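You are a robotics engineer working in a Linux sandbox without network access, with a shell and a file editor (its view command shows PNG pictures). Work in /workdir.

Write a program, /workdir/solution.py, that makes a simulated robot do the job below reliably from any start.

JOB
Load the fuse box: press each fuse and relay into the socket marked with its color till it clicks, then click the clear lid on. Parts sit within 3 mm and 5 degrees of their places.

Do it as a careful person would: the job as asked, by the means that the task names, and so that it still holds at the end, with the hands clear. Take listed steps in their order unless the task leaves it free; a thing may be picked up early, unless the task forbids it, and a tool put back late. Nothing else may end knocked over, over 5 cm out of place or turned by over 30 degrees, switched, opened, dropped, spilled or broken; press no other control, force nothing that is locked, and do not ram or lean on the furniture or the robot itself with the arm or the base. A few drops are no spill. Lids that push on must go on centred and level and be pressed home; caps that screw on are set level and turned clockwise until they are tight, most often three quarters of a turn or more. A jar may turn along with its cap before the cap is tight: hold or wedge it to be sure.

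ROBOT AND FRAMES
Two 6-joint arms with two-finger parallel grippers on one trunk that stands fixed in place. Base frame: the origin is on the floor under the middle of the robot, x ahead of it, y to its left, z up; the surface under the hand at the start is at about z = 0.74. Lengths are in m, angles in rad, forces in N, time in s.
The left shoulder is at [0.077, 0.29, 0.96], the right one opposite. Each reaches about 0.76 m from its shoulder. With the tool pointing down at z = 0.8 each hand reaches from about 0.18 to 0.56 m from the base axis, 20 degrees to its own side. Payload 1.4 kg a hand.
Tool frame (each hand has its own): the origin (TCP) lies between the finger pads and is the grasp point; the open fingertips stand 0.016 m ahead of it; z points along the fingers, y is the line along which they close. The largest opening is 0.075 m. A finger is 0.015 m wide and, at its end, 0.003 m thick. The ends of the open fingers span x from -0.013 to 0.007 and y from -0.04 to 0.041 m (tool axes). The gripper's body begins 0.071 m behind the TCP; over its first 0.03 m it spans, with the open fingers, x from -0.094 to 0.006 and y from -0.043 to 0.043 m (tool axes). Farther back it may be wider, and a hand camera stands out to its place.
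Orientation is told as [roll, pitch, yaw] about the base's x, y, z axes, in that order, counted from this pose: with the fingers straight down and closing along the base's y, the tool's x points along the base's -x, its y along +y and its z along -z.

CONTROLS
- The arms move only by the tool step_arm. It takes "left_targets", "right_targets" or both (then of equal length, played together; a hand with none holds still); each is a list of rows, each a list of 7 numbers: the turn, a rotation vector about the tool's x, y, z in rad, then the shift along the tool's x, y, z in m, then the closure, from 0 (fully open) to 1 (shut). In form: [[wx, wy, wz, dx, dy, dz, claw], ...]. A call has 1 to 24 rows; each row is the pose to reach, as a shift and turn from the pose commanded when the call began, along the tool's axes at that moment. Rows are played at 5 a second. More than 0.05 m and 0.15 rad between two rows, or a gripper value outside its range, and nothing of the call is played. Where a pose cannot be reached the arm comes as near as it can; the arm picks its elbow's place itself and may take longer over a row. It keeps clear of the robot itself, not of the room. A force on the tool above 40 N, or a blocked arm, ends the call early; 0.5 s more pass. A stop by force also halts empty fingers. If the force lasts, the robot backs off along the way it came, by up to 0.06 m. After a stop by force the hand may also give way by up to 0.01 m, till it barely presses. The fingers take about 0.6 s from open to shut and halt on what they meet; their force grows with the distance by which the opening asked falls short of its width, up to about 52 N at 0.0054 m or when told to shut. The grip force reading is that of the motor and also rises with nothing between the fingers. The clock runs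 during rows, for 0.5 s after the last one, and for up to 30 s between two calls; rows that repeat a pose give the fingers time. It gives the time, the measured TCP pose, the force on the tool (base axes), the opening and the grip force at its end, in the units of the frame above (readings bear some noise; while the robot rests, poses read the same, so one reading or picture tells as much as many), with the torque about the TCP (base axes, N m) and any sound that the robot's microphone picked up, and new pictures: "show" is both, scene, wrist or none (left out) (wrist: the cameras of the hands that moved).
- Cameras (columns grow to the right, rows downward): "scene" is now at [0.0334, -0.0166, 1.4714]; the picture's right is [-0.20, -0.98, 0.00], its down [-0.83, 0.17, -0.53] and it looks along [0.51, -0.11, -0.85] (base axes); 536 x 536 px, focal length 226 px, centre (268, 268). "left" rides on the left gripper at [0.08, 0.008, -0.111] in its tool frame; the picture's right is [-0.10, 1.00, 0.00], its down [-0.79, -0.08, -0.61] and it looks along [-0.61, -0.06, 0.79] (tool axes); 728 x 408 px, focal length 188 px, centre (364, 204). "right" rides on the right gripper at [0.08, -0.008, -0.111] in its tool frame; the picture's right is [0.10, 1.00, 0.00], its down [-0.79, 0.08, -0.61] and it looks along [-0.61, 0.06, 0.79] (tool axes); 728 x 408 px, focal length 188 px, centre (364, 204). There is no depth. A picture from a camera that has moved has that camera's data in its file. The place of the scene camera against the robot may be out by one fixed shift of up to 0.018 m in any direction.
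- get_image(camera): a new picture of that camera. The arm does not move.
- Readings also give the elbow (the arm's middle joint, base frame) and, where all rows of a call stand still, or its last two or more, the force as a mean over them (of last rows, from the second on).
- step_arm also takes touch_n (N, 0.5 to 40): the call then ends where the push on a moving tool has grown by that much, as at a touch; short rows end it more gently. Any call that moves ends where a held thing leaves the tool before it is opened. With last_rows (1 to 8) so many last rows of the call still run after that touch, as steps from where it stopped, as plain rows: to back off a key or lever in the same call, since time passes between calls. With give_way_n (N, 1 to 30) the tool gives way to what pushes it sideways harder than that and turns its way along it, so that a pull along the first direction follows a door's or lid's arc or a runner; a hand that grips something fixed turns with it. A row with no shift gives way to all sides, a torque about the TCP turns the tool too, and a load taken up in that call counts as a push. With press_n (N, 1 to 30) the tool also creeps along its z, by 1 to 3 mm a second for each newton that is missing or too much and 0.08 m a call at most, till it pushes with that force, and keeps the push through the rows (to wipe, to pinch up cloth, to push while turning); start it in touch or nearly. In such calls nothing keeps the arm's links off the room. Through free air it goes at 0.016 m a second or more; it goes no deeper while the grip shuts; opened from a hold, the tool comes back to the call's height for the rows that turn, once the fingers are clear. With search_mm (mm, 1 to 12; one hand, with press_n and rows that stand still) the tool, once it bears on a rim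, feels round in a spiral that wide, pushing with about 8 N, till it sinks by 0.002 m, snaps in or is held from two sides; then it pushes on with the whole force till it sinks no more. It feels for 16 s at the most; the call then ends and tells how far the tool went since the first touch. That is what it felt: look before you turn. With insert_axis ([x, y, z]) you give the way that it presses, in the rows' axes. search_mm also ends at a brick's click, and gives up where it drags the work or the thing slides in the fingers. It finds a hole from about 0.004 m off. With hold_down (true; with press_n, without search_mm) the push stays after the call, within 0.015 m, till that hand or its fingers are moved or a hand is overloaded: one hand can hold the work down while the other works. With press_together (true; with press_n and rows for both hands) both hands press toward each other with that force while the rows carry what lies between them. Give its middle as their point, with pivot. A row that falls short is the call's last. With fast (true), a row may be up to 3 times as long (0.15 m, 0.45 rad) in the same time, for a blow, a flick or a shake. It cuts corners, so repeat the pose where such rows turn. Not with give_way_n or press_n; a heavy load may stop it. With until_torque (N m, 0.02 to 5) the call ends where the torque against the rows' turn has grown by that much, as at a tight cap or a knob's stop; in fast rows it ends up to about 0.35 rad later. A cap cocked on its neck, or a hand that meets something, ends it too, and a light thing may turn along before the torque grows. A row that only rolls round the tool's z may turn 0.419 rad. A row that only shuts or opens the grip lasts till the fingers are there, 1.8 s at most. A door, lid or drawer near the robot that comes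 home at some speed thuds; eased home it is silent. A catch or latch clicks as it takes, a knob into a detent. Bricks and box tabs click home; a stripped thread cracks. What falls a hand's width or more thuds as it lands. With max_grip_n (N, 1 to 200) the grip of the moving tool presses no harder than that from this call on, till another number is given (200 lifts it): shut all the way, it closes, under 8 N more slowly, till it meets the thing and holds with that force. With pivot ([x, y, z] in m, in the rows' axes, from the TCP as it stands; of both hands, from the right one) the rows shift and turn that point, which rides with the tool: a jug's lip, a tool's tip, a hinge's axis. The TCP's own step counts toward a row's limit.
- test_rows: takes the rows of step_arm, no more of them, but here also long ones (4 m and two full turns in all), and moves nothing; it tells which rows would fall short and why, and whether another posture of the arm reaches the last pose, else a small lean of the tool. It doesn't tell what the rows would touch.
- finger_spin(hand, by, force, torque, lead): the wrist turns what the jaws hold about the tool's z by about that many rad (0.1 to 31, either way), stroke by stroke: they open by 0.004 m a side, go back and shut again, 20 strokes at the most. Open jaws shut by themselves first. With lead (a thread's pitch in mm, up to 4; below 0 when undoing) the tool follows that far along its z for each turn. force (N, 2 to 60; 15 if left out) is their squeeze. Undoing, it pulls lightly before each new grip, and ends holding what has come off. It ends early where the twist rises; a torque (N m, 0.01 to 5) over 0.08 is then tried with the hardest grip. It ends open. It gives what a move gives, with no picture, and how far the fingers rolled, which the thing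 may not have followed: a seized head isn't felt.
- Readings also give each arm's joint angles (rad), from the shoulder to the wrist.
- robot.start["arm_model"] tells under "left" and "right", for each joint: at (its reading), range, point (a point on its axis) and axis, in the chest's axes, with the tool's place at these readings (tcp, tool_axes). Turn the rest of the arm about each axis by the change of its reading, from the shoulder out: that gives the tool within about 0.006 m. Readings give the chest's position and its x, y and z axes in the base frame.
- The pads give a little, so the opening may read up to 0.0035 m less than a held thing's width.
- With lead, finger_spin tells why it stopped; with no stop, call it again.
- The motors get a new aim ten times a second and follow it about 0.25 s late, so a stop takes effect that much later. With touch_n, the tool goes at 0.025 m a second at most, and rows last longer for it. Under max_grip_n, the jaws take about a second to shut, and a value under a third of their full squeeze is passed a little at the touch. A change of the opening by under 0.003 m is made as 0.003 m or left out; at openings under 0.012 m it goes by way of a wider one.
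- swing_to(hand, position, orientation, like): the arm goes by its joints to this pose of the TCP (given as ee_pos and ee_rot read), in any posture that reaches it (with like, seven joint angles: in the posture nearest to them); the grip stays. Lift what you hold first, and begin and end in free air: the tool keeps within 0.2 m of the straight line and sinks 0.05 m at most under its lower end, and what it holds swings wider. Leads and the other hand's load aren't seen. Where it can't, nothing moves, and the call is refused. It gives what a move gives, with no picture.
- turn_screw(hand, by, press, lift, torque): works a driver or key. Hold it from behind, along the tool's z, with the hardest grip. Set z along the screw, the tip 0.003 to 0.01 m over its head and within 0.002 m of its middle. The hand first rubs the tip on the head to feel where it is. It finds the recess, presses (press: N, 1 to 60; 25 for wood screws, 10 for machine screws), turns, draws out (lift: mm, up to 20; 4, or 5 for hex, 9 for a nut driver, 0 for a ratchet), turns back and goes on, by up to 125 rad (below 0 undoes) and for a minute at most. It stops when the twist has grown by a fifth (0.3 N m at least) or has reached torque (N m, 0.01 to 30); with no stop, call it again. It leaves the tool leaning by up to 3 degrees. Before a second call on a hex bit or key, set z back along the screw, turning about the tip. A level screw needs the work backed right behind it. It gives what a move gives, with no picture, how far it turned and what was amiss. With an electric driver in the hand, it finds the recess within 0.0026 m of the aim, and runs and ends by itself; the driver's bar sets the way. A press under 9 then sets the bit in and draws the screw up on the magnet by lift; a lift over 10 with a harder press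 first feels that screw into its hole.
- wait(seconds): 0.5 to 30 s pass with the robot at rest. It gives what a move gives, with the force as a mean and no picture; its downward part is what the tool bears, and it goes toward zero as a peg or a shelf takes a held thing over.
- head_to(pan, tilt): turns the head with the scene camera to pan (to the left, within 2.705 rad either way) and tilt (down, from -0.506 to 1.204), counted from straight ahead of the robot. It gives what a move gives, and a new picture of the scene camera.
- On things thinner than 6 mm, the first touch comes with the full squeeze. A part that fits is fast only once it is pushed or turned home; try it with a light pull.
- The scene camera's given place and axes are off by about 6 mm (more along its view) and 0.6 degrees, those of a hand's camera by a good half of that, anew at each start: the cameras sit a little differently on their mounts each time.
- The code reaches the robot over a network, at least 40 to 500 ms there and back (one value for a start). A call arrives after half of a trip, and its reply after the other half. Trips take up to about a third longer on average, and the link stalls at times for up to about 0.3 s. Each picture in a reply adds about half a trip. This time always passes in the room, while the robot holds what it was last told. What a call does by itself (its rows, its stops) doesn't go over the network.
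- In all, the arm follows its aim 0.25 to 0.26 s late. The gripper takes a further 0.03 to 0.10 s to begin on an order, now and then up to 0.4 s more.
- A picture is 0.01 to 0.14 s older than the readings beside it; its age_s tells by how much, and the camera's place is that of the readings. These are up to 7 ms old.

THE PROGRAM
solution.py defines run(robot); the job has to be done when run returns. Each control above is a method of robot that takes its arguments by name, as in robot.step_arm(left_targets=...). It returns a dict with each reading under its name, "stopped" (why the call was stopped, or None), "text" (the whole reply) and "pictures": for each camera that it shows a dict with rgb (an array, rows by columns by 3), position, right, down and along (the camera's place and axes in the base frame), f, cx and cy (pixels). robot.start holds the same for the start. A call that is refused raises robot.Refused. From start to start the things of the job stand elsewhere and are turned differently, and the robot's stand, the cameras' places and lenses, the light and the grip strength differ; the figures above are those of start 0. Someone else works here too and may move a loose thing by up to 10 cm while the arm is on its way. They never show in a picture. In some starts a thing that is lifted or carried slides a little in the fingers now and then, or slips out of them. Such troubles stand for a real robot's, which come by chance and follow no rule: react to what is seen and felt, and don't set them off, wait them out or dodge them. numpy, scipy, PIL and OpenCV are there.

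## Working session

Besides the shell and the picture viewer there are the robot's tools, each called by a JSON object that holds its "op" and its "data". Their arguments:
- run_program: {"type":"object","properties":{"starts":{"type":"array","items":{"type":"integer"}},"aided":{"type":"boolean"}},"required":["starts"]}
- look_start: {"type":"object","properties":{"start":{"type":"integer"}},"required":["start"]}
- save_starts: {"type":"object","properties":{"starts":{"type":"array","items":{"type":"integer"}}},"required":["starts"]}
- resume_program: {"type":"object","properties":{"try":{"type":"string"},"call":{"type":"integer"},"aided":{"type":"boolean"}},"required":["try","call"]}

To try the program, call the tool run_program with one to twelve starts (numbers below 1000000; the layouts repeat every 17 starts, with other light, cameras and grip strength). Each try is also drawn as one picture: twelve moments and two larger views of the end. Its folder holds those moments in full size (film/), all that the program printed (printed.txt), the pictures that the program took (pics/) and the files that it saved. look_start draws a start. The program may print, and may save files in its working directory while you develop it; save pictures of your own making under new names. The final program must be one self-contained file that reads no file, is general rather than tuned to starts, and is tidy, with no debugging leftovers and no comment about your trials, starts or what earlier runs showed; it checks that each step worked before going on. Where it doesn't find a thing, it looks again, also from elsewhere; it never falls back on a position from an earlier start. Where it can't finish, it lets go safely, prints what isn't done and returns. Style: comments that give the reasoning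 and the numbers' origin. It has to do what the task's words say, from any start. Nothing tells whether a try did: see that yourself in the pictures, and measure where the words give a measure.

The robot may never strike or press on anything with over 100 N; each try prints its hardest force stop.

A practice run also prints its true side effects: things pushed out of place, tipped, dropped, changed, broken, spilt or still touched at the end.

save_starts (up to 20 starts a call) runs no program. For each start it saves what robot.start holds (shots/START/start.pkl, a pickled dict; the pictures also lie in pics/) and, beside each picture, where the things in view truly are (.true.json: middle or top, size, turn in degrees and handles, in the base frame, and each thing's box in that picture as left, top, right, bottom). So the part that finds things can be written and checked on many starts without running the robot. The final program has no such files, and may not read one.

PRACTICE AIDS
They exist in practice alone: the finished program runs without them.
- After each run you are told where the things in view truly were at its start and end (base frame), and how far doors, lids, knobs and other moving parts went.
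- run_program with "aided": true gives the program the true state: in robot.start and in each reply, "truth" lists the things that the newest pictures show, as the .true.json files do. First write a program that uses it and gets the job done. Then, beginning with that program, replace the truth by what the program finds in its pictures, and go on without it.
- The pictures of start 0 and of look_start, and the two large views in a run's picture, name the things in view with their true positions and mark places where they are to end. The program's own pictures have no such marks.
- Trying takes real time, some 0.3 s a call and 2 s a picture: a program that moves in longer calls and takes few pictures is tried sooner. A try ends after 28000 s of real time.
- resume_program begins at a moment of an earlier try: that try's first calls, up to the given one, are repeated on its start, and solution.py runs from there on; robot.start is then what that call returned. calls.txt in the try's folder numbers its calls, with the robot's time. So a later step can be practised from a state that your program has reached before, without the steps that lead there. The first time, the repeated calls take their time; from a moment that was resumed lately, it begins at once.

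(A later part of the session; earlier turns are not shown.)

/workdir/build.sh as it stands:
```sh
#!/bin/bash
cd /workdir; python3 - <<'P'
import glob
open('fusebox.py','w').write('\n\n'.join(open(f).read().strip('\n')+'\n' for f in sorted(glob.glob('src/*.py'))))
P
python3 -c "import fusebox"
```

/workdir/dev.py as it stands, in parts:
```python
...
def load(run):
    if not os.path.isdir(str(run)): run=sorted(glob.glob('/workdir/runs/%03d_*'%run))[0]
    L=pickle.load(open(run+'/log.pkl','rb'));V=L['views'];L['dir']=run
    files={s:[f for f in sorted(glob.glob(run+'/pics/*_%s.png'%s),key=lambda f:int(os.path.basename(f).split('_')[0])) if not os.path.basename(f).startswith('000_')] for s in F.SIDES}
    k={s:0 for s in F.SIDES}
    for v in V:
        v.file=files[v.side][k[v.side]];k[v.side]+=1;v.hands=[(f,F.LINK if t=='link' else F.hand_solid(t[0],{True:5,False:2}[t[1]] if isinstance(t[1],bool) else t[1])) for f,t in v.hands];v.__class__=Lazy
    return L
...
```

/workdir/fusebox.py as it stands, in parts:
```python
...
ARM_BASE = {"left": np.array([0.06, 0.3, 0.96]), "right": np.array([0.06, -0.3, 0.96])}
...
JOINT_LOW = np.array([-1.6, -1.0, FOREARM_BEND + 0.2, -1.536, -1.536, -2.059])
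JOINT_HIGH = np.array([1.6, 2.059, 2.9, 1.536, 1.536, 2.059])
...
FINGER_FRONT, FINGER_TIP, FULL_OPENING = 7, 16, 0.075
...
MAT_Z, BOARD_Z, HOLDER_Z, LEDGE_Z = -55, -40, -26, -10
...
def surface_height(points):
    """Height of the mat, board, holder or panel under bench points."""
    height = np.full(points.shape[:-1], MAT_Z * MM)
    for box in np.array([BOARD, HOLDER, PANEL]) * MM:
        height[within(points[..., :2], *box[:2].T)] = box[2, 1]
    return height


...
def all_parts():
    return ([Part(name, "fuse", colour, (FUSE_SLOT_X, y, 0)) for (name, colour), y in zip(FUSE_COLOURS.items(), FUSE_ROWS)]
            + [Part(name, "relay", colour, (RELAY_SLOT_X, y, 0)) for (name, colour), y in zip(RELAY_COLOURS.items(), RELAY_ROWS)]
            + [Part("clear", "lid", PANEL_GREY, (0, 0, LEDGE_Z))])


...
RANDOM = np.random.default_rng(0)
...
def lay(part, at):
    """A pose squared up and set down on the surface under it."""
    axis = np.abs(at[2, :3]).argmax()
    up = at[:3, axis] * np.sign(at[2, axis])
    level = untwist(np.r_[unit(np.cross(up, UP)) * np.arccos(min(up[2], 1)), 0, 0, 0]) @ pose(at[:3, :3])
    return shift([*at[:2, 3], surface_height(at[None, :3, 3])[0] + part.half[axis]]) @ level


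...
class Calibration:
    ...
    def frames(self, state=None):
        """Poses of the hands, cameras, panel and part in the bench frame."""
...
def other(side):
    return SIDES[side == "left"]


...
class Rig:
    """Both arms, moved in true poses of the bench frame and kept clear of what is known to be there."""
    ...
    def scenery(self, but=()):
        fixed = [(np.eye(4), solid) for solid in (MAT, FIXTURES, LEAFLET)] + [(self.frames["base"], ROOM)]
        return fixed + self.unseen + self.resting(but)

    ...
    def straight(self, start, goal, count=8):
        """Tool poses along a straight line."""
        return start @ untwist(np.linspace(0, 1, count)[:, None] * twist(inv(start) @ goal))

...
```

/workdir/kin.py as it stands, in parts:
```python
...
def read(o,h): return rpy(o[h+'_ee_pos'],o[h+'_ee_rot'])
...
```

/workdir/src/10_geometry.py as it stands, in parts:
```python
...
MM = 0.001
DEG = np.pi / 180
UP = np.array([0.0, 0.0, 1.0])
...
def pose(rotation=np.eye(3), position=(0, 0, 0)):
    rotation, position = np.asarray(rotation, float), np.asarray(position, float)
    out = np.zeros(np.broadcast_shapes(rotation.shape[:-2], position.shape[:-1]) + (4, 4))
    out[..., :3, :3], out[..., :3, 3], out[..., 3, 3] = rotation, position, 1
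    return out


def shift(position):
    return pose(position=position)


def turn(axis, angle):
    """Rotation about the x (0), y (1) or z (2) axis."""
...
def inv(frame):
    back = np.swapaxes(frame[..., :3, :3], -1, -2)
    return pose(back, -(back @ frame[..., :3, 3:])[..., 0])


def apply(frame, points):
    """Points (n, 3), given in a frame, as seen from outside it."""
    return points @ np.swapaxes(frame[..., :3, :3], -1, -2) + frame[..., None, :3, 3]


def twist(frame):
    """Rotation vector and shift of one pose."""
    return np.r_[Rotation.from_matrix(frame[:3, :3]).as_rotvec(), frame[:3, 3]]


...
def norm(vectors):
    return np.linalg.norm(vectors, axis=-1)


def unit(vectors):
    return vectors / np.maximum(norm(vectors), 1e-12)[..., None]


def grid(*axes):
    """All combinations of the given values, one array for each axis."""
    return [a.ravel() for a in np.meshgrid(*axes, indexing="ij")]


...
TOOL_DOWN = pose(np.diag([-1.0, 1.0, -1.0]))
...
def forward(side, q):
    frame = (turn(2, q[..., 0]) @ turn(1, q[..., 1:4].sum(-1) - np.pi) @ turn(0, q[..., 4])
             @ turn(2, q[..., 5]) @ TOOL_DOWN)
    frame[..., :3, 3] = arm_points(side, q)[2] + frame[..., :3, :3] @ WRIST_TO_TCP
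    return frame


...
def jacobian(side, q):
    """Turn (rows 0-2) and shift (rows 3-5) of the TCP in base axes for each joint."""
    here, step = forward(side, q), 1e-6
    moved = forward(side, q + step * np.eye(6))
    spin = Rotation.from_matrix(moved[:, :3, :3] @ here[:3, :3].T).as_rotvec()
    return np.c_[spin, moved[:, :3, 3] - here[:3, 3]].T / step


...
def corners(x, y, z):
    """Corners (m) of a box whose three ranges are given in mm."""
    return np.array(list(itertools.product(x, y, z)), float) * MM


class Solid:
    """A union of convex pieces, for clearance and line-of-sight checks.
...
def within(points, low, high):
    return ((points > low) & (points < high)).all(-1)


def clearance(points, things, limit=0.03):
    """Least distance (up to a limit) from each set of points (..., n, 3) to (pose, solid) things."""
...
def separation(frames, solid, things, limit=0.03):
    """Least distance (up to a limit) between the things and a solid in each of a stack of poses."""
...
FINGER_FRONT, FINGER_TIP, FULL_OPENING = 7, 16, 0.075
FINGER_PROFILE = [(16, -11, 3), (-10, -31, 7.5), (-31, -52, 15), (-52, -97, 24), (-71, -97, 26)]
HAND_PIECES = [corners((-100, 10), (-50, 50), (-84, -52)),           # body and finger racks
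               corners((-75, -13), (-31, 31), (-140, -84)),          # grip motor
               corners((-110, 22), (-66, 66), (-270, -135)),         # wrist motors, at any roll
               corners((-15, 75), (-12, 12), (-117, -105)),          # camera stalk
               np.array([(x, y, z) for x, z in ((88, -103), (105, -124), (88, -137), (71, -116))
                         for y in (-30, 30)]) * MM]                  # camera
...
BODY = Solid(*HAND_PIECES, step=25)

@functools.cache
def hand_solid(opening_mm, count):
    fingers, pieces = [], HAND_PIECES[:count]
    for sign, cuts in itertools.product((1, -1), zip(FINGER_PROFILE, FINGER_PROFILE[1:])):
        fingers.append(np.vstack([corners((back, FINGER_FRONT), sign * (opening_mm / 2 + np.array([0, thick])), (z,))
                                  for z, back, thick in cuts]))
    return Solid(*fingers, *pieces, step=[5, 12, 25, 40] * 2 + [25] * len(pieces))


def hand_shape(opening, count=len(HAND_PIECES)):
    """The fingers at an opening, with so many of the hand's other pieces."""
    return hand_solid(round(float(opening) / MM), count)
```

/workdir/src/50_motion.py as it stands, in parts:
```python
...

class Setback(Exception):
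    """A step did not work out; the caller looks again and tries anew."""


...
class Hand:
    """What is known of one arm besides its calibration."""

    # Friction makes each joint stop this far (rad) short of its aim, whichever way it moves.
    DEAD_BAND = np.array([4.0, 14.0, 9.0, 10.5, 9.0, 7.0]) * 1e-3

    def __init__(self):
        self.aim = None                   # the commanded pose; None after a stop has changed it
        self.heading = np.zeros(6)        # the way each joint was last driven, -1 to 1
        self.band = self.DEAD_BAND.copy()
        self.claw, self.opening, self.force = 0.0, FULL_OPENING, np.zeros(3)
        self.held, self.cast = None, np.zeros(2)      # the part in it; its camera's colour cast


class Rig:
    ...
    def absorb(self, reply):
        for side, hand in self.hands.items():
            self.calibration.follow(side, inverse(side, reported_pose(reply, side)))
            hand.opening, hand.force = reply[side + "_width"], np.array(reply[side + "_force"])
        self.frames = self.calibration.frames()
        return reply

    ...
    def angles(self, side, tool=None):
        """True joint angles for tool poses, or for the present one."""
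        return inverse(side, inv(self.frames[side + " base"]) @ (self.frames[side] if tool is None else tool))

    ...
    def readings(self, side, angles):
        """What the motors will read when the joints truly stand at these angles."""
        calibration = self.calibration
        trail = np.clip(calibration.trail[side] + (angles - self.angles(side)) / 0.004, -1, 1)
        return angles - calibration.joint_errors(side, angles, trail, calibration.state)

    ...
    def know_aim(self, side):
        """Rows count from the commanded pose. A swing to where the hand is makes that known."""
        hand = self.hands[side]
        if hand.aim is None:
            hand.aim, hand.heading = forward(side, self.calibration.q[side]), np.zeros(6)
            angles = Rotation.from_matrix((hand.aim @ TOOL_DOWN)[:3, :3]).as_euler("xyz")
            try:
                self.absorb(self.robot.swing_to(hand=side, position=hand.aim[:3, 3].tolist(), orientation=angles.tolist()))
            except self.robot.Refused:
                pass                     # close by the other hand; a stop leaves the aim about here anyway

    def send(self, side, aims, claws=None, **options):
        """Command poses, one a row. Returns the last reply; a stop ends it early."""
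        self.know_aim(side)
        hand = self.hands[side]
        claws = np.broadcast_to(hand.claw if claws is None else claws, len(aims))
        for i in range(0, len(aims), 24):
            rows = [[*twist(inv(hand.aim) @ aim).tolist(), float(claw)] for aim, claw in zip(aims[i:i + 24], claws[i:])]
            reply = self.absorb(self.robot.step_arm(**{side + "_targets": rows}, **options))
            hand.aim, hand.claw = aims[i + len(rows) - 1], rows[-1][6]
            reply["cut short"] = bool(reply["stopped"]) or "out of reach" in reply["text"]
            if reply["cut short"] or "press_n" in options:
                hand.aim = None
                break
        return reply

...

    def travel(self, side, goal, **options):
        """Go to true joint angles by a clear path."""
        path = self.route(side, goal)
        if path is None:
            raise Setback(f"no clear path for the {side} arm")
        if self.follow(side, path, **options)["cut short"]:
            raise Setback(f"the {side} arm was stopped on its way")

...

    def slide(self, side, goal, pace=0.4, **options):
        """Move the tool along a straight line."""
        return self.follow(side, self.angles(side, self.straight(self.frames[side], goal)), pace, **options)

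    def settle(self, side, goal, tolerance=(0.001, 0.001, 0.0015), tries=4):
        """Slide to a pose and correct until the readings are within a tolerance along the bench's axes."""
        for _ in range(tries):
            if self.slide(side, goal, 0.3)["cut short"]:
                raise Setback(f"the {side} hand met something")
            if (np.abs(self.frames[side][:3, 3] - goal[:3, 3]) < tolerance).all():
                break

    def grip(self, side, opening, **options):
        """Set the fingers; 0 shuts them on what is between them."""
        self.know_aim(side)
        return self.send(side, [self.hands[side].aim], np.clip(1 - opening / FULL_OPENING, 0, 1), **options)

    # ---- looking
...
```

```bash
cd /workdir && python3 - <<'P'
s=open('src/10_geometry.py').read()
old=s[s.index('@functools.cache\ndef hand_solid'):]
new='''@functools.cache
def hand_solid(opening_mm, count, stroke_mm=0):
    fingers, pieces = [], HAND_PIECES[:count]
    for sign, cuts in itertools.product((1, -1), zip(FINGER_PROFILE, FINGER_PROFILE[1:])):
        fingers.append(np.vstack([corners((back, FINGER_FRONT), sign * (opening_mm / 2 + np.array([0, thick + stroke_mm])), (z,))
                                  for z, back, thick in cuts]))
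    return Solid(*fingers, *pieces, step=[5, 12, 25, 40] * 2 + [25] * len(pieces))


def hand_shape(opening, count=len(HAND_PIECES), stroke=0.0):
    """The fingers with the room that each needs to open by a stroke, and so many of the hand's other pieces."""
    return hand_solid(round(float(opening) / MM), count, round(float(stroke) / MM))
'''
s=s.replace(old,new)
open('src/10_geometry.py','w').write(s)
s=open('dev.py').read()
s=s.replace("if isinstance(t[1],bool) else t[1]))","if isinstance(t[1],bool) else t[1],*t[2:]))")
open('dev.py','w').write(s)
P
cat > src/70_grasps.py <<'P'
# ---------------------------------------------------------------- choosing grasps

PAD = np.stack(grid(np.arange(-7, 7, 2), [0], np.arange(-11, 16, 2)), -1) * MM      # 4 square mm for each spot
FINGER_ENDS = corners((FINGER_PROFILE[0][1], FINGER_FRONT), (0,), (FINGER_TIP,))
HALF_TURN = turn(2, [0, np.pi])          # every part fits its place both ways round
PICK_RISE, STAND_OFF, RELEASE = 0.035, 0.045, 0.004


class Grasps:
    """Poses of the tool in a part's frame, each with its width, the stroke that a finger opens beyond that, and a merit."""

    def __init__(self, poses, widths, strokes, merits):
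        self.poses, self.widths, self.strokes, self.merits = poses, widths, strokes, merits

    def __len__(self):
        return len(self.merits)

    def __getitem__(self, keep):
        return Grasps(*(column[keep] for column in vars(self).values()))

    def __add__(self, more):
        return Grasps(*map(np.concatenate, zip(vars(self).values(), vars(more).values())))

    def rated(self, bonus):
        return Grasps(self.poses, self.widths, self.strokes, self.merits + bonus)

    def best(self, count):
        """The best few, with some chance in it so that they differ, and a second try differs from the first."""
        return self[np.argsort(-self.merits - RANDOM.normal(size=len(self)) * 0.08)[:count]]


def grasps_across(part, frames):
    """Grasps from all round that close along the y axes of frames in the part."""
    lean, dx, dz = grid(np.arange(0, 360, 10) * DEG, np.arange(-12, 13, 3) * MM, np.arange(-26, 5, 1.5) * MM)
    found = []
    for frame in frames:
        reach = part.solid.points @ frame[:3, 1]
        poses = frame @ turn(1, lean) @ TOOL_DOWN @ shift(np.c_[dx, 0 * dx + (reach.max() + reach.min()) / 2, dz])
        spots = apply(poses, PAD)
        touch = within(spots, -part.half, part.half)
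        area, middle = 4 * touch.sum(1), (spots * touch[..., None]).sum(1) / (touch.sum(1, keepdims=True) + 1e-9)
        # Much pad on the body forgives an error of the aim; pads near the pins' line make the push straight.
        merits = np.minimum(area / 110, 1) + area / 800 - norm(middle[:, :2]) / 0.03
        found.append(Grasps(poses, 0 * dx + np.ptp(reach), 0 * dx, merits)[area > 45])
    return functools.reduce(Grasps.__add__, found)


def square_grasps(part):
    return grasps_across(part, turn(2, np.arange(4) * np.pi / 2))


def feasible(rig, side, part, at, grasps, strokes, floor, most=500):
    """The grasps that can be made from above on a part at a pose, each with the widest stroke that has room.

    The fingertips stay `floor` above the body's underside.
    """
    tools = at @ grasps.poses
    lowest = apply(tools, FINGER_ENDS)[..., 2].min(1) - apply(at, part.body.box)[:, 2].min()
    grasps = grasps[(lowest > floor) & (tools[:, 2, 2] < -0.3) & (np.abs(tools[:, 2, 1]) < 0.6)]
    tools = at @ grasps.poses
    room = np.minimum(rig.room(side, tools), rig.room(side, shift(UP * PICK_RISE) @ tools))
    grasps = grasps.rated(2 * np.minimum(room, 0.25) - 0.5 * (1 + tools[:, 2, 2]))[room > 0.02].best(4 * most)
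    things = rig.scenery([part])
    gaps = separation(at @ grasps.poses, BODY, things, 0.015)
    grasps = grasps.rated(gaps / 0.03)[gaps > 0.004].best(2 * most)
    grasps.strokes[:] = 0
    for stroke, width in itertools.product(strokes, np.unique(grasps.widths.round(3))):
        rest = np.flatnonzero((grasps.strokes == 0) & (grasps.widths.round(3) == width))
        gaps = separation(at @ grasps.poses[rest], hand_shape(width, 0, stroke + 0.001), things, 0.003)
        grasps.strokes[rest[gaps > 0.0003]] = stroke
    return grasps.rated(grasps.strokes / 0.008)[grasps.strokes > 0].best(most)


def pick_grasps(rig, side, part, grasps):
    return feasible(rig, side, part, part.pose, grasps, (0.008, 0.005, 0.003, 0.002), 0.0005)


def pushing_grasps(rig, side, part):
    """Grasps with which the part can be pressed into its socket: by its head, and a fuse by its broad faces."""
    grasps = square_grasps(part)
    grasps = grasps[(grasps.poses[:, 2, 2] < -np.cos(36 * DEG)) & (grasps.widths < 2.1 * part.half[1])]
    return functools.reduce(Grasps.__add__, [feasible(rig, side, part, socket, grasps, [RELEASE], 0.004, 150)
                                             for socket in rig.frames["panel"] @ part.socket @ HALF_TURN])


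def shared_grasps(gives, takes, most=2500):
    """Pairs of grasps with which one hand can take the part from the other, and their merits; the best come first."""
    gives, takes = (grasps[index] for grasps, index in zip((gives, takes), grid(np.arange(len(gives)), np.arange(len(takes)))))
    merits, apart = gives.merits + takes.merits, (gives.poses[:, :3, 2] * takes.poses[:, :3, 2]).sum(1) < 0.35
    keep = np.flatnonzero(apart)
    keep = keep[np.argsort(-merits[keep] - RANDOM.normal(size=len(keep)) * 0.4)[:most]]
    gives, takes, gaps = gives[keep], takes[keep], np.full(len(keep), 0.006)
    widths = np.c_[gives.widths, takes.widths].round(3)
    for pair, (back, away) in itertools.product(np.unique(widths, axis=0), [(0, 0), (0.015, 0), (0, 0.015)]):
        rest = np.flatnonzero((widths == pair).all(1) & (gaps > 0.0015))
        relative = shift(UP * away) @ inv(gives.poses[rest]) @ takes.poses[rest] @ shift(-UP * back)
        giver = [(np.eye(4), hand_shape(pair[0], stroke=RELEASE))]
        gaps[rest] = np.minimum(gaps[rest], separation(relative, hand_shape(pair[1], stroke=2 * RELEASE), giver, 0.006))
    merits = merits[keep] + gaps / 0.006
    order = np.argsort(-merits)
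    order = order[gaps[order] > 0.0015]
    return gives[order], takes[order], merits[order]


def meeting_places(rig, giver, give, take, count=12000):
    """Poses of a part, low over the table between the arms, at which both hands can hold it; the best come first."""
    places = rig.frames["base"] @ pose(Rotation.random(count, RANDOM).as_matrix(),
                                       RANDOM.uniform((0.3, -0.08, 0.8), (0.44, 0.08, 0.92), (count, 3)))
    places = places[np.maximum((places @ give)[:, 2, 2], (places @ take)[:, 2, 2]) < 0]
    room = np.min([rig.room(side, places @ grasp @ shift(-UP * back)) for back in (0, STAND_OFF)
                   for side, grasp in ((giver, give), (other(giver), take))], 0)
    order = np.argsort(2 * places[:, 2, 3] - np.minimum(room, 0.5))[:80]
    places = places[order[room[order] > 0.1]]
    for grasp in (give, take, take @ shift(-UP * STAND_OFF)):
        places = places[separation(places @ grasp, hand_shape(0.05), rig.scenery()) > 0.02]
    return places
P
cat > t/plan.py <<'P'
from dev import *
import time
D=pickle.load(open('t/poses0.pkl','rb'));D.update(pickle.load(open('t/poses1.pkl','rb')))
class Fake:
    def __init__(s,n): s.start=pickle.load(open('shots/%d/start.pkl'%n,'rb'))
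def make(n):
    rig=F.Rig(Fake(n));rig.unseen=[];rig.calibration.rough_bench=F.inv(D[n]['frames']['base']);rig.frames=rig.calibration.frames();rig.loose=F.all_parts()
    for p in rig.loose:
        at,t,c=D[n]['parts'][p.name];p.pose=at
        if t in(0,90,180):
            if t==90 and abs(at[2,2])>.5:
                h=F.unit(at[:3,2]*[1,1,0]);at=F.pose(np.c_[np.cross(F.UP,h),F.UP,h],at[:3,3])
            p.pose=F.lay(p,at)
            p.pose[:2,3]=c[:2]+p.pose[:2,2]*p.pin_length/2e3
    return rig
def desc(g):
    G=g.poses;return 'w%.0f s%.0f m%.1f z%s x%s p%s'%(g.widths*1e3,g.strokes*1e3,g.merits,G[:3,2].round(1),G[:3,0].round(1),(G[:3,3]*1e3).round())
if __name__=='__main__':
  for n in map(int,sys.argv[1:]):
    rig=make(n);out=[];t0=time.time()
    for p in rig.loose[:-1]:
        sq=F.square_grasps(p);push={s:F.pushing_grasps(rig,s,p) for s in F.SIDES};o=p.name[:3]+':'
        for s in F.SIDES:
            picks=F.pick_grasps(rig,s,p,sq);direct=F.pick_grasps(rig,s,p,push[s])
            if len(direct): o+=' %sD'%s[0];continue
            if not len(picks): continue
            g,t,m=F.shared_grasps(picks,push[F.other(s)])
            if not len(m): o+=' %s-(%d,%d)'%(s[0],len(picks),len(push[F.other(s)]));continue
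            k=[k for k in range(min(len(m),20)) if len(F.meeting_places(rig,s,g.poses[k],t.poses[k]))]
            o+=' %sH%d/%d/%.1f'%(s[0],len(k),len(m),m[k[0]] if k else 0)
            if len(sys.argv)==2 and k: print(p,s,desc(g[k[0]]),'->',desc(t[k[0]]))
        out.append(o)
    print(n,'%.0fs'%(time.time()-t0),' | '.join(out),flush=True)
P
./build.sh && ./py t/plan.py 1
```

```text
green fuse left w29 s8 m2.5 z[-0.  -0.9 -0.3] x[-0.  -0.3  0.9] p[ 0. 12.  4.] -> w9 s4 m2.6 z[-0.3  0.  -0.9] x[ 0.9 -0.  -0.3] p[ 6. -0. 16.]
red fuse left w29 s8 m2.4 z[-0. -1. -0.] x[-0. -0.  1.] p[ 0. 16.  6.] -> w9 s4 m2.6 z[ 0.3  0.  -0.9] x[-0.9  0.  -0.3] p[-6.  0. 16.]
white fuse left w29 s8 m2.8 z[-0.  -0.9  0.3] x[-0.  -0.3 -0.9] p[ 0. 14. -8.] -> w9 s4 m2.6 z[-0.3  0.  -0.9] x[ 0.9 -0.  -0.3] p[ 6. -0. 17.]
horn relay left w28 s8 m2.7 z[-0.  -0.6  0.8] x[-0.  -0.8 -0.6] p[  0.   5. -20.] -> w28 s4 m2.7 z[ 0.5  0.  -0.9] x[-0.9  0.  -0.5] p[-4.  0. 14.]
pump relay left w28 s8 m3.1 z[0.8 0.  0.6] x[ 0.6  0.  -0.8] p[ -4.   0. -15.] -> w28 s4 m2.7 z[-0.  -0.3 -0.9] x[ 0.   0.9 -0.3] p[ 0.  5. 15.]
1 14s yel: l-(500,300) rD | gre: lH20/140/5.4 r-(56,0) | ora: l-(500,300) rD | red: lH19/73/5.3 r-(84,0) | blu: | bro: l-(500,300) rD | whi: lH17/75/5.7 r-(40,0) | pur: | hor: lH14/254/6.4 | fan: | pum: lH13/14/6.3
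```

```bash
cd /workdir && (./py t/plan.py 0 1 2 3 4 5 6 7 8 > /tmp/a.txt 2>&1 & ./py t/plan.py 9 10 11 12 13 14 15 16 > /tmp/b.txt 2>&1; wait); cat /tmp/a.txt /tmp/b.txt | sed -E 's#/[0-9]+/[0-9.]+##g'
```

```text
0 13s yel: | gre: | ora: | red: lH20 r-(86,0) | blu: | bro: l-(500,300) rD | whi: lH4 r-(500,0) | pur: | hor: lH20 | fan: r-(209,0) | pum:
1 12s yel: l-(500,300) rD | gre: lH20 r-(56,0) | ora: l-(500,300) rD | red: lH20 r-(84,0) | blu: | bro: l-(500,300) rD | whi: lH18 r-(40,0) | pur: | hor: lH11 | fan: | pum: lH12
2 9s yel: lD r-(3,300) | gre: | ora: | red: | blu: lH20 rH19 | bro: l-(500,300) r-(129,0) | whi: | pur: lH20 | hor: | fan: r-(65,0) | pum:
3 11s yel: | gre: lH20 rH13 | ora: rH13 | red: lH19 r-(57,0) | blu: lH15 r-(26,0) | bro: l-(500,300) r-(314,0) | whi: | pur: l-(500,300) r-(89,0) | hor: lD | fan: | pum:
4 13s yel: lD r-(289,108) | gre: lH20 r-(126,0) | ora: r-(6,0) | red: r-(50,0) | blu: | bro: | whi: lH19 r-(55,0) | pur: l-(500,300) r-(229,0) | hor: | fan: l-(104,300) | pum: lH3
5 15s yel: | gre: lH20 r-(29,0) | ora: | red: lH17 r-(2,0) | blu: lH20 r-(125,0) | bro: l-(500,300) rD | whi: lH13 r-(63,0) | pur: l-(500,300) r-(229,0) | hor: | fan: l-(25,300) r-(105,0) | pum: lH20
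6 9s yel: lD r-(330,66) | gre: | ora: r-(7,0) | red: lH18 | blu: | bro: | whi: l-(3,300) r-(19,0) | pur: l-(5,300) | hor: lH5 | fan: r-(226,0) | pum:
7 12s yel: lD r-(320,96) | gre: lH19 r-(45,0) | ora: r-(8,0) | red: | blu: lH20 r-(77,0) | bro: l-(500,300) rD | whi: r-(6,0) | pur: | hor: lH15 | fan: r-(100,0) | pum: lH14
8 10s yel: | gre: | ora: | red: l-(500,300) rD | blu: lH20 r-(86,0) | bro: | whi: | pur: lH16 | hor: lH20 | fan: | pum: lH8
9 17s yel: lD | gre: lH17 rH15 | ora: l-(3,300) | red: lH20 rH18 | blu: l-(5,300) | bro: l-(6,300) | whi: lH17 r-(36,0) | pur: | hor: lH8 | fan: l-(380,300) | pum: lH12
10 15s yel: | gre: | ora: lH15 | red: lH17 r-(5,16) | blu: lH20 r-(35,0) | bro: lH17 | whi: lH19 r-(15,0) | pur: l-(500,300) r-(93,0) | hor: | fan: r-(188,0) | pum: lH11
11 13s yel: lD r-(161,170) | gre: lH16 rH20 | ora: r-(8,10) | red: lH16 r-(59,0) | blu: lH16 r-(43,0) | bro: | whi: | pur: | hor: l-(335,300) | fan: | pum: lH13
12 11s yel: lD r-(290,124) | gre: lH20 r-(128,0) | ora: | red: lH20 r-(49,0) | blu: | bro: lH20 | whi: l-(6,300) | pur: l-(500,300) r-(229,0) | hor: | fan: r-(209,0) | pum: l-(500,300)
13 12s yel: lD r-(307,16) | gre: lH20 r-(113,0) | ora: | red: | blu: lH20 r-(47,0) | bro: | whi: lH18 r-(79,0) | pur: l-(500,300) r-(230,0) | hor: lH11 | fan: l-(65,300) r-(18,0) | pum:
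14 10s yel: lH20 | gre: lH11 rH14 | ora: | red: | blu: lH14 | bro: | whi: | pur: l-(500,300) | hor: lD | fan: lH13 | pum:
15 11s yel: lD r-(294,82) | gre: lH20 r-(84,0) | ora: | red: lH17 r-(31,0) | blu: lH19 r-(71,0) | bro: l-(1,300) | whi: | pur: l-(500,300) r-(229,0) | hor: lH20 r-(88,0) | fan: r-(25,0) | pum: lH14
16 11s yel: lH20 | gre: lH14 r-(10,0) | ora: r-(16,0) | red: | blu: r-(25,0) | bro: | whi: lH20 r-(60,0) | pur: lH16 | hor: | fan: | pum: l-(369,300)
```

```bash
cd /workdir && cat > t/plan2.py <<'P'
from plan import *
for n in map(int,sys.argv[1:]):
    rig=make(n)
    for p in rig.loose[:-1]:
        sq=F.square_grasps(p);o='%d %s base%s bench%s z%s x%s'%(n,p.name[:3],((F.inv(rig.frames['base'])@p.pose)[:2,3]*1e3).round(),(p.pose[:3,3]*1e3).round(),p.pose[:3,2].round(1),p.pose[:3,0].round(1))
        if max(len(F.pick_grasps(rig,s,p,sq)) for s in F.SIDES)>30: continue
        for side in F.SIDES:
            at=p.pose;tools=at@sq.poses
            lowest=F.apply(tools,F.FINGER_ENDS)[...,2].min(1)-F.apply(at,p.body.box)[:,2].min()
            g=sq[(lowest>.0005)&(tools[:,2,2]<-.3)&(abs(tools[:,2,1])<.6)];a=len(g)
            g=g[rig.room(side,at@g.poses)>.02];b=len(g);th=rig.scenery([p])
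            g=g[F.separation(at@g.poses,F.BODY,th,.015)>.004];c=len(g)
            o+=' %s %d %d %d'%(side[0],a,b,c)
            if c: o+=' gap%.1f'%(F.separation(at@g.poses,F.hand_shape(g.widths[0],0,.003),th,.003).max()*1e3)
        print(o)
P
./py t/plan2.py 0 1 8 14
```

```text
0 yel base[642. 165.] bench[133. 361. -51.] z[0.9 0.4 0. ] x[-0.4  0.9 -0. ] l 170 20 9 gap-1.3 r 170 0 0
0 gre base[451. 168.] bench[-58. 359. -51.] z[ 1.  -0.1  0. ] x[ 0.1  1.  -0. ] l 170 73 71 gap-1.9 r 170 10 2 gap-1.9
0 ora base[649. -74.] bench[146. 122. -36.] z[-0. -1. -0.] x[ 1. -0. -0.] l 170 0 0 r 170 0 0
0 blu base[ 374. -197.] bench[-127.   -7.  -51.] z[-0.3  1.  -0. ] x[-1.  -0.3 -0. ] l 170 21 13 gap-3.8 r 170 151 130 gap-3.9
0 pur base[499. 166.] bench[-10. 359. -51.] z[-1. -0. -0.] x[ 0. -1.  0.] l 170 67 59 gap-2.8 r 170 10 2 gap-4.1
0 pum base[655.  79.] bench[148. 275. -26.] z[-0.5 -0.8 -0. ] x[ 0.8 -0.5  0. ] l 3523 0 0 r 3523 214 0
1 blu base[ 381. -147.] bench[-123.   81.  -51.] z[ 0. -1.  0.] x[1. 0. 0.] l 170 30 19 gap-6.4 r 170 140 129 gap-5.8
1 pur base[673. 147.] bench[169. 376. -51.] z[ 0.1 -1.   0. ] x[1.  0.1 0. ] l 170 0 0 r 170 0 0
1 fan base[ 628. -126.] bench[124. 102. -26.] z[ 0.3 -1.  -0. ] x[ 0.  0. -1.] l 3523 66 0 r 3523 0 0
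8 yel base[669.  94.] bench[158. 283. -36.] z[ 0.2 -1.  -0. ] x[ 1.   0.2 -0. ] l 170 0 0 r 170 0 0
8 gre base[375. -51.] bench[-134.  135.  -51.] z[ 0.5 -0.9 -0. ] x[ 0.9  0.5 -0. ] l 170 67 59 gap-2.3 r 170 152 126 gap-1.8
8 ora base[654. -97.] bench[146.  92. -36.] z[0.1 1.  0. ] x[-1.   0.1  0. ] l 170 0 0 r 170 0 0
8 bro base[682.  55.] bench[172. 244. -36.] z[ 0.5 -0.8 -0. ] x[ 0.8  0.5 -0. ] l 170 8 0 r 170 0 0
8 whi base[417. 172.] bench[-94. 358. -51.] z[-1.   0.2  0. ] x[-0.2 -1.   0. ] l 170 79 73 gap-2.2 r 170 8 0
8 pur base[496. 171.] bench[-15. 358. -51.] z[ 0.3 -1.   0. ] x[ 1.   0.3 -0. ] l 170 90 82 gap3.0 r 170 0 0
8 fan base[ 658. -297.] bench[ 152. -109.  -26.] z[ 0.3 -1.  -0. ] x[1.  0.3 0. ] l 3523 0 0 r 3523 0 0
14 gre base[410. 166.] bench[-102.  251.  -36.] z[ 1.  -0.1  0. ] x[ 0.1  1.  -0. ] l 170 79 77 gap3.0 r 170 17 9 gap1.8
14 ora base[678. -92.] bench[170.  -3. -36.] z[ 0.4 -0.9  0. ] x[0.9 0.4 0. ] l 170 0 0 r 170 0 0
14 red base[407. 248.] bench[-105.  334.  -36.] z[-0.5 -0.9  0. ] x[ 0.9 -0.5  0. ] l 170 140 132 gap0.2 r 170 14 6 gap-0.7
14 bro base[660. 268.] bench[147. 357. -46.] z[ 0.4  0.8 -0.5] x[ 0.9 -0.5  0. ] l 888 36 0 r 888 0 0
14 whi base[381. -11.] bench[-128.   74.  -51.] z[-0.3  1.  -0. ] x[-1.  -0.3 -0. ] l 170 79 59 gap-2.3 r 170 140 108 gap-2.4
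14 pum base[678. 195.] bench[166. 285. -26.] z[ 0.2  1.  -0. ] x[-1.   0.2  0. ] l 3523 0 0 r 3523 0 0
```

```bash
cd /workdir && python3 - <<'P'
s=open('src/70_grasps.py').read()
s=s.replace('''def grasps_across(part, frames):
    """Grasps from all round that close along the y axes of frames in the part."""
    lean, dx, dz = grid(np.arange(0, 360, 10) * DEG,''','''def grasps_across(part, frames, leans):
    """Grasps that close along the y axes of frames in the part, leaning (degrees) about those axes."""
    lean, dx, dz = grid(leans * DEG,''')
s=s.replace('''    return grasps_across(part, turn(2, np.arange(4) * np.pi / 2))
''','''    return grasps_across(part, turn(2, np.arange(4) * np.pi / 2), np.arange(0, 360, 10))


def side_angle(part, directions):
    """How far directions in the part's frame are from the normal of a side that it should lie on."""
    return np.arccos(np.clip(np.abs(directions[..., int(part.kind == "fuse"):2]).max(-1), 0, 1))


def carrying_grasps(part):
    """Grasps at any yaw, which are good enough to carry a part to a better place and to lay it on its side."""
    main = part.pose[:2, np.abs(part.pose[2, :3]).argmin()]
    yaws = np.arctan2(main[1], main[0]) + np.arange(0, 360, 15) * DEG
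    grasps = grasps_across(part, pose(part.pose[:3, :3].T) @ turn(2, yaws), np.arange(-70, 41, 7.5))
    closing = np.abs(grasps.poses[:, :3, 1])
    # A skew part turns as the fingers shut, and pin ends give less hold than a face.
    return grasps.rated(-1.5 * np.arccos(np.minimum(closing.max(1), 1)) - 0.5 * closing[:, 2] ** 2
                        - 3 * np.maximum(side_angle(part, grasps.poses[:, :3, 2]) - 45 * DEG, 0))
''')
s+='''

def free_places(rig, side, part, count=6000):
    """Tool poses that lay the held part on its side on the bare mat between the arms; the best come first."""
    spots = apply(rig.frames["base"], RANDOM.uniform((0.27, -0.04, 0), (0.37, 0.2, 0), (count, 3)))
    tools = (turn(2, RANDOM.uniform(-np.pi, np.pi, count)) @ turn(1, RANDOM.uniform(-55, 35, count) * DEG)
             @ turn(0, RANDOM.normal(size=count) * 0.1) @ TOOL_DOWN)
    lowest = np.minimum(apply(tools @ part.pose, part.solid.points)[..., 2].min(1), apply(tools, FINGER_ENDS)[..., 2].min(1))
    spots[:, 2] = MAT_Z * MM + 0.01
    space = clearance(spots[:, None], rig.scenery()[1:], 0.075)
    tools[:, :3, 3] = spots - (tools @ part.pose)[:, :3, 3]
    tools[:, 2, 3] = MAT_Z * MM + 0.002 - lowest
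    room = np.minimum(rig.room(side, tools), rig.room(side, shift(UP * PICK_RISE) @ tools))
    merits = space / 0.05 + np.minimum(room, 0.3) - 2 * side_angle(part, (tools @ part.pose)[:, 2, :3])
    order = np.argsort(-merits)
    tools = tools[order[room[order] > 0.08][:400]]
    return tools[(separation(tools, BODY, rig.scenery()) > 0.008)
                 & (separation(tools, hand_shape(rig.hands[side].opening, 0, 3 * RELEASE), rig.scenery()) > 0)]
'''
open('src/70_grasps.py','w').write(s)
P
cat > t/plan3.py <<'P'
from plan import *
for n in map(int,sys.argv[1:]):
    rig=make(n);out=[];t0=time.time()
    for p in rig.loose[:-1]:
        sq=F.square_grasps(p);push={s:F.pushing_grasps(rig,s,p) for s in F.SIDES};o=p.name[:3]+':'
        if any(len(F.pick_grasps(rig,s,p,push[s])) or len(F.shared_grasps(F.pick_grasps(rig,s,p,sq),push[F.other(s)])[2]) for s in F.SIDES): continue
        cg=F.carrying_grasps(p);best=[(g.merits.max(),s,g[g.merits.argmax()]) for s in F.SIDES for g in [F.pick_grasps(rig,s,p,cg)] if len(g)]
        if not best: out.append(o+' NONE %s'%((F.inv(rig.frames['base'])@p.pose)[:2,3]*1e3).round());continue
        m,s,g=max(best,key=lambda b:b[0]);T=p.pose@g.poses;c=abs(g.poses[:3,1])
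        keep=p.pose;p.pose=F.inv(g.poses);rig.hands[s].held=p;rig.hands[s].opening=g.widths;fp=F.free_places(rig,s,p)
        o+='%s m%.1f s%.0f %s%.0f t%.0f l%s'%(s[0],m,g.strokes*1e3,'xyz'[c.argmax()],np.degrees(np.arccos(min(1,c.max()))),np.degrees(np.arccos(-T[2,2])),'%.0f'%np.degrees(F.side_angle(p,(fp[0]@p.pose)[2,:3])) if len(fp) else 'NONE')
        p.pose=keep;rig.hands[s].held=None
        out.append(o)
    print(n,'%.0fs'%(time.time()-t0),' | '.join(out),flush=True)
P
./build.sh; (./py t/plan3.py 0 1 2 3 4 5 6 7 8 > /tmp/a.txt 2>&1 & ./py t/plan3.py 9 10 11 12 13 14 15 16 > /tmp/b.txt 2>&1; wait); cat /tmp/a.txt /tmp/b.txt
```

```text
0 19s yel:l m1.2 s3 z0 t40 l1 | gre:l m2.6 s8 z0 t3 l1 | ora:r m0.9 s8 z15 t48 l0 | blu:r m2.1 s8 z0 t10 l0 | pur:l m2.6 s8 z0 t3 l1 | fan:r m3.3 s8 x0 t33 l1 | pum:l m2.8 s8 z0 t40 l1
1 13s blu:r m2.2 s8 z0 t17 l1 | pur:l m1.7 s8 z0 t40 l0 | fan:r m2.8 s8 z0 t32 l0
2 18s gre:l m2.6 s8 z0 t2 l1 | ora: NONE [659. -75.] | red:l m2.5 s8 z0 t2 l0 | bro:l m3.0 s8 x0 t48 l11 | whi:r m2.2 s8 z0 t2 l1 | hor:l m2.7 s8 z0 t48 l2 | fan:r m2.8 s8 x0 t40 l1 | pum:l m2.4 s8 z0 t40 l1
3 19s yel:l m2.5 s8 z0 t2 l1 | bro:l m3.0 s8 x0 t48 l9 | whi:l m2.6 s8 z0 t3 l1 | pur:l m3.0 s8 x0 t48 l10 | fan:l m2.3 s8 z0 t40 l1 | pum:l m2.8 s8 z0 t32 l4
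4 15s ora:r m2.2 s8 x0 t33 l1 | red:r m3.0 s8 x0 t10 l1 | blu:l m2.6 s8 z0 t3 l0 | bro:l m2.3 s8 z15 t3 l1 | pur:l m3.0 s8 x0 t48 l9 | hor:l m1.8 s8 x15 t55 l3 | fan:l m2.2 s8 x0 t48 l2
5 12s yel:l m0.9 s8 z30 t40 l1 | ora:r m1.6 s8 z0 t32 l1 | pur:l m3.0 s8 x0 t48 l10 | hor: NONE [744.  84.] | fan:r m2.9 s8 x0 t40 l1
6 19s gre:l m1.5 s8 z30 t5 l1 | ora:r m2.5 s8 x0 t33 l0 | blu:l m1.3 s2 z12 t32 l7 | bro:l m0.9 s8 z30 t40 l0 | whi:r m2.4 s8 z0 t2 l1 | pur:l m2.4 s8 z0 t2 l1 | fan:r m3.3 s8 x0 t25 l1 | pum:l m2.5 s8 z0 t48 l0
7 16s ora:r m2.6 s8 x0 t25 l1 | red: NONE [369. -71.] | whi:l m2.4 s8 z0 t2 l1 | pur:l m1.5 s8 z0 t48 l2 | fan:r m3.0 s8 x0 t40 l1
8 13s yel:l m1.3 s8 z30 t40 l1 | gre:l m2.6 s8 z0 t3 l0 | ora:r m1.3 s8 z15 t33 l1 | bro:l m1.0 s8 x30 t47 l1 | whi:l m2.6 s8 z0 t2 l1 | fan:r m2.8 s8 z0 t33 l1
9 16s ora:l m2.2 s8 x0 t32 l3 | blu:l m1.9 s8 z30 t3 l2 | bro:l m2.5 s8 x0 t32 l3 | pur:l m1.6 s8 z15 t13 l2 | fan:l m3.2 s8 y0 t48 l11
10 14s yel:l m2.6 s8 z0 t3 l3 | gre:l m0.6 s2 x45 t5 l6 | pur:l m3.0 s8 x0 t48 l12 | hor:l m2.6 s8 z0 t32 l5 | fan:r m3.3 s8 x0 t32 l3
11 18s ora:r m2.8 s8 x2 t33 l1 | bro:l m1.5 s8 z0 t40 l1 | whi:l m2.1 s8 z0 t10 l1 | pur:l m2.6 s8 z0 t3 l1 | hor:l m3.2 s8 y0 t48 l9 | fan:r m1.8 s8 x15 t40 l1
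12 20s ora:r m2.1 s8 z0 t25 l1 | blu:r m2.6 s8 z0 t3 l0 | whi:l m2.1 s8 x30 t2 l1 | pur:l m3.0 s8 x0 t48 l13 | hor:l m1.2 s8 y30 t55 l3 | fan:r m3.3 s8 x0 t32 l1 | pum:l m3.2 s8 y0 t48 l12
13 18s ora:r m1.5 s8 z15 t33 l1 | red:l m2.6 s8 z0 t2 l1 | bro:l m2.4 s8 z0 t3 l1 | pur:l m3.0 s8 x0 t48 l9 | fan:l m2.4 s8 x0 t48 l0 | pum:l m2.3 s8 z0 t25 l1
14 16s ora: NONE [678. -92.] | red:l m2.6 s8 z0 t3 l0 | bro:l m0.7 s8 z39 t48 l11 | whi:l m2.1 s8 z0 t2 l0 | pur:l m3.0 s8 x0 t48 l10 | pum:l m2.4 s8 z0 t40 l1
15 12s ora:r m2.0 s8 z0 t32 l1 | bro:l m1.5 s5 x0 t40 l1 | whi:l m2.2 s8 z15 t3 l0 | pur:l m3.0 s8 x0 t48 l8 | fan:r m2.1 s8 x0 t48 l1
16 13s ora:r m2.5 s8 x0 t32 l1 | red:r m2.1 s8 z0 t10 l1 | blu:r m2.4 s8 x0 t33 l1 | bro:l m0.8 s8 z15 t48 l2 | hor: NONE [729.  65.] | fan:r m2.7 s8 z0 t25 l2 | pum:l m3.2 s8 y0 t48 l10
```

```bash
cd /workdir && python3 - <<'P'
s=open('src/50_motion.py').read()
s=s.replace('''    DEAD_BAND = np.array([4.0, 14.0, 9.0, 10.5, 9.0, 7.0]) * 1e-3
''','''    DEAD_BAND = np.array([4.0, 14.0, 9.0, 10.5, 9.0, 7.0]) * 1e-3
    STIFFNESS = np.array([80.0, 80.0, 80.0, 10.0, 10.0, 10.0])       # N m for each rad of lead, from the force readings
''')
s=s.replace('''        self.band = self.DEAD_BAND.copy()
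''','')
old=s[s.index('    def send(self'):s.index('    def travel(self')]
new='''    def send(self, side, aims, claw=None, **options):
        """Command poses in the readings' frame, with rows in between where they lie too far apart.

        Returns whether all were played; a stop ends it early.
        """
        self.know_aim(side)
        hand, poses = self.hands[side], []
        for before, aim in zip([hand.aim, *aims], aims):
            step = twist(inv(before) @ aim)
            poses += list(self.straight(before, aim, 2 + int(max(norm(step[:3]) / 0.145, norm(step[3:]) / 0.048)))[1:])
        hand.claw = float(hand.claw if claw is None else claw)
        for i in range(0, len(poses), 24):
            rows = [[*twist(inv(hand.aim) @ aim).tolist(), hand.claw] for aim in poses[i:i + 24]]
            reply = self.absorb(self.robot.step_arm(**{side + "_targets": rows}, **options))
            hand.aim = None if reply["stopped"] or "out of reach" in reply["text"] else poses[i + len(rows) - 1]
            if hand.held and hand.opening < 0.002:
                part, hand.held = hand.held, None
                part.pose = self.frames[side] @ part.pose
                raise Setback(f"the {part} slipped out of the {side} hand")
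            if hand.aim is None:
                return False
        return True

    def follow(self, side, path, pace=1.0, push=0.0):
        """Move through true joint angles, each joint aiming ahead by its dead band.

        `pace` is the share of the top speed. The end is eased so that no joint overshoots.
        `push` (N) adds the lead that makes the tool press straight down that much harder.
        """
        self.know_aim(side)
        hand, now = self.hands[side], self.calibration.q[side]
        path = np.vstack([np.linspace(a, b, 8, endpoint=False) for a, b in zip(path, path[1:])] + [path[-1]])
        tools = forward(side, path)
        steps = np.array([twist(step) for step in inv(tools[:-1]) @ tools[1:]])
        # A row may be 0.15 rad and 0.05 m long; a third of that is left for the lead.
        length = np.r_[0, np.cumsum(np.maximum(norm(steps[:, :3]) / 0.105, norm(steps[:, 3:]) / 0.032) / pace + 1e-9)]
        speed = np.r_[0.4, np.ones(int(length[-1])), 0.45, 0.15]
        stations = np.cumsum(speed) / speed.sum() * length[-1]
        goals = self.readings(side, np.stack([np.interp(stations, length, column) for column in path.T], -1))
        aims, heading = [], 0.7 * hand.heading
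        for before, goal, force in zip(np.vstack([now, goals]), goals, np.interp(range(len(goals)), (-1, 2), (hand.push, push))):
            heading = np.clip(heading + (goal - before) / 0.0005, -1, 1)
            lead = heading * hand.DEAD_BAND - (jacobian(side, goal)[5] * force / hand.STIFFNESS if force else 0)
            aims.append(np.clip(goal + lead, JOINT_LOW - [0, 0, 0.1, 0, 0, 0] + 0.003, JOINT_HIGH - 0.003))
        hand.heading, hand.push = heading, push
        return self.send(side, forward(side, np.array(aims)))

'''
s=s.replace(old,new)
s=s.replace('''    def travel(self, side, goal, **options):''','''    def travel(self, side, goal):''')
s=s.replace('''if self.follow(side, path, **options)["cut short"]:''','''if not self.follow(side, path):''')
s=s.replace('''    def slide(self, side, goal, pace=0.4, **options):
        """Move the tool along a straight line."""
        return self.follow(side, self.angles(side, self.straight(self.frames[side], goal)), pace, **options)''','''    def slide(self, side, goal, pace=0.4, push=0.0):
        """Move the tool along a straight line."""
        return self.follow(side, self.angles(side, self.straight(self.frames[side], goal)), pace, push)''')
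s=s.replace('''if self.slide(side, goal, 0.3)["cut short"]:''','''if not self.slide(side, goal, 0.3):''')
s=s.replace('''    def grip(self, side, opening, **options):
        """Set the fingers; 0 shuts them on what is between them."""
        self.know_aim(side)
        return self.send(side, [self.hands[side].aim], np.clip(1 - opening / FULL_OPENING, 0, 1), **options)
''','''    def grip(self, side, opening, force=200):
        """Set the fingers; 0 shuts them on what is between them."""
        self.know_aim(side)
        self.send(side, [self.hands[side].aim], np.clip(1 - opening / FULL_OPENING, 0, 1), max_grip_n=force)

    def let_go(self, side, stroke=RELEASE):
        """Open the fingers a little; the part's pose is a bench pose again."""
        hand = self.hands[side]
        part, hand.held = hand.held, None
        if part:
            part.pose = self.frames[side] @ part.pose
        self.grip(side, hand.opening + 0.001 + 2 * stroke)

    def rise(self, side, height=PICK_RISE):
        return self.slide(side, shift(UP * height) @ self.frames[side], 0.3)
''')
s=s.replace("self.claw, self.opening, self.force = 0.0, FULL_OPENING, np.zeros(3)","self.claw, self.opening, self.force, self.push = 0.0, FULL_OPENING, np.zeros(3), 0.0")
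s=s.replace("hand.aim, hand.heading = forward(side, self.calibration.q[side]), np.zeros(6)","hand.aim, hand.heading, hand.push = forward(side, self.calibration.q[side]), np.zeros(6), 0.0")
s=s.replace('''class Setback(Exception):''','''PICK_RISE, STAND_OFF, RELEASE = 0.035, 0.045, 0.004


class Setback(Exception):''')
open('src/50_motion.py','w').write(s)
s=open('src/70_grasps.py').read()
s=s.replace("PICK_RISE, STAND_OFF, RELEASE = 0.035, 0.045, 0.004\n","")
s+='''

def drag_moves(rig, side, part, count=20000):
    """Start and end poses of shut fingertips that draw a part by its top to where it is easier to take; and merits."""
    top = apply(part.pose, part.solid.points)[:, 2].max()
    tools = pose(Rotation.random(count, RANDOM).as_matrix())
    tools = tools[tools[:, 2, 2] < -np.cos(65 * DEG)]
    ends = apply(tools, corners((-8, 7), (-3, 3), (FINGER_TIP,)))
    weights = np.exp(-(ends[..., 2:] - ends[..., 2:].min(1, keepdims=True)) / 0.002)
    tools[:, :3, 3] = part.pose[:3, 3] - (ends * weights).sum(1) / weights.sum(1)
    tools[:, 2, 3] = top - ends[..., 2].min(1)
    tools = tools[rig.room(side, tools) > 0.03][:600]
    things, base = rig.scenery([part]), apply(rig.frames["base"], ARM_BASE[side][None])[0]
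    tools = tools[separation(tools, hand_shape(0), things) > 0.004]
    if not len(tools):
        return tools, tools, np.zeros(0)
    ways = apply(turn(2, RANDOM.uniform(-np.pi, np.pi, 600)), np.array([[1.0, 0, 0]]))[:, 0] * RANDOM.uniform(0.025, 0.06, (600, 1))
    tools, goals = tools[RANDOM.integers(len(tools), size=600)], part.pose[:3, 3] + ways
    good = (rig.room(side, shift(ways) @ tools) > 0.03) & (np.abs(surface_height(goals) - surface_height(part.pose[None, :3, 3])) < 0.001)
    for share in (0.25, 0.5, 0.75, 1):
        good[good] = ((separation(shift(share * ways[good]) @ tools[good], hand_shape(0), things) > 0.004)
                      & (separation(shift(share * ways[good] + UP * 0.004) @ part.pose, part.solid, things) > 0))
    # What lies beside the part is judged on a ring at its height, which the surface under it does not touch.
    around = apply(turn(2, np.arange(12) * np.pi / 6), np.array([[0.022, 0, 0.006], [0.034, 0, 0.006]])).reshape(-1, 3)
    crowding = (clearance((goals[:, None] + around)[:, :, None], things) < 0.001).mean(1)
    merits = -np.maximum(norm((goals - base)[:, :2]), 0.5) / 0.05 - 4 * crowding + tools[:, 2, 2] * -0.5
    return tools[good], shift(ways[good]) @ tools[good], merits[good]
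'''
open('src/70_grasps.py','w').write(s)
P
cat > t/plan4.py <<'P'
from plan import *
for n,name in ((2,'orange'),(5,'horn'),(7,'red'),(14,'orange'),(16,'horn'),(4,'horn'),(12,'horn'),(10,'green')):
    rig=make(n);p=[p for p in rig.loose if p.name==name][0]
    for it in range(3):
        t0=time.time();cg=F.carrying_grasps(p);best=max([g.merits.max() for s in F.SIDES for g in [F.pick_grasps(rig,s,p,cg)] if len(g)]+[-9])
        o='%d %s %s grasp %.1f'%(n,name,(p.pose[:3,3]*1e3).round(),best)
        if best>1.5: print(o);break
        R=[(m.max(),s,a[m.argmax()],b[m.argmax()],len(m)) for s in F.SIDES for a,b,m in [F.drag_moves(rig,s,p)] if len(m)]
        if not R: print(o,'no drag');break
        m,s,a,b,k=max(R,key=lambda r:r[0]);print(o,s,k,'%.1f'%m,(b-a)[:3,3]*1e3,'z',a[:3,2].round(1),'y',a[:3,1].round(1),'%.1fs'%(time.time()-t0))
        p.pose=F.shift((b-a)[:3,3])@p.pose
P
./build.sh; ./py t/plan4.py
```

```text
2 orange [154.   7. -36.] grasp -9.0 right 244 -11.2 [-53.2 -26.6   0. ] z [ 0.5  0.  -0.9] y [0.8 0.4 0.4] 1.4s
2 orange [100. -19. -36.] grasp 2.0
5 horn [238. 258. -42.] grasp -9.0 left 177 -13.2 [-29.9  41.8   0. ] z [ 0.7 -0.2 -0.7] y [ 0.5 -0.5  0.7] 1.3s
5 horn [208. 300. -42.] grasp 2.1
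7 red [-131.  114.  -51.] grasp -9.0 right 97 -9.5 [-20.1 -43.4   0. ] z [-0.  0. -1.] y [-1.  0.  0.] 2.5s
7 red [-151.   70.  -51.] grasp 2.7
14 orange [170.  -3. -36.] grasp -9.0 right 187 -11.5 [-50.7 -27.7   0. ] z [ 0.3  0.4 -0.8] y [-0.8 -0.4 -0.5] 1.3s
14 orange [120. -30. -36.] grasp 2.0
16 horn [224. 265. -41.] grasp -9.0 left 89 -13.3 [-17.2  41.7   0. ] z [ 0.8 -0.  -0.6] y [-0.5  0.7 -0.6] 1.3s
16 horn [207. 307. -41.] grasp 1.8
4 horn [248. 302. -42.] grasp 1.8
12 horn [226. 311. -41.] grasp 1.2 left 158 -12.7 [-28.8  50.6   0. ] z [ 0.7 -0.4 -0.6] y [0.7 0.2 0.7] 1.3s
12 horn [198. 361. -41.] grasp 2.1
10 green [-128.  116.  -51.] grasp -9.0 right 117 -9.5 [-33.2 -13.1   0. ] z [-0. -0. -1.] y [-1.   0.3  0. ] 2.7s
10 green [-161.  103.  -51.] grasp 3.1
```

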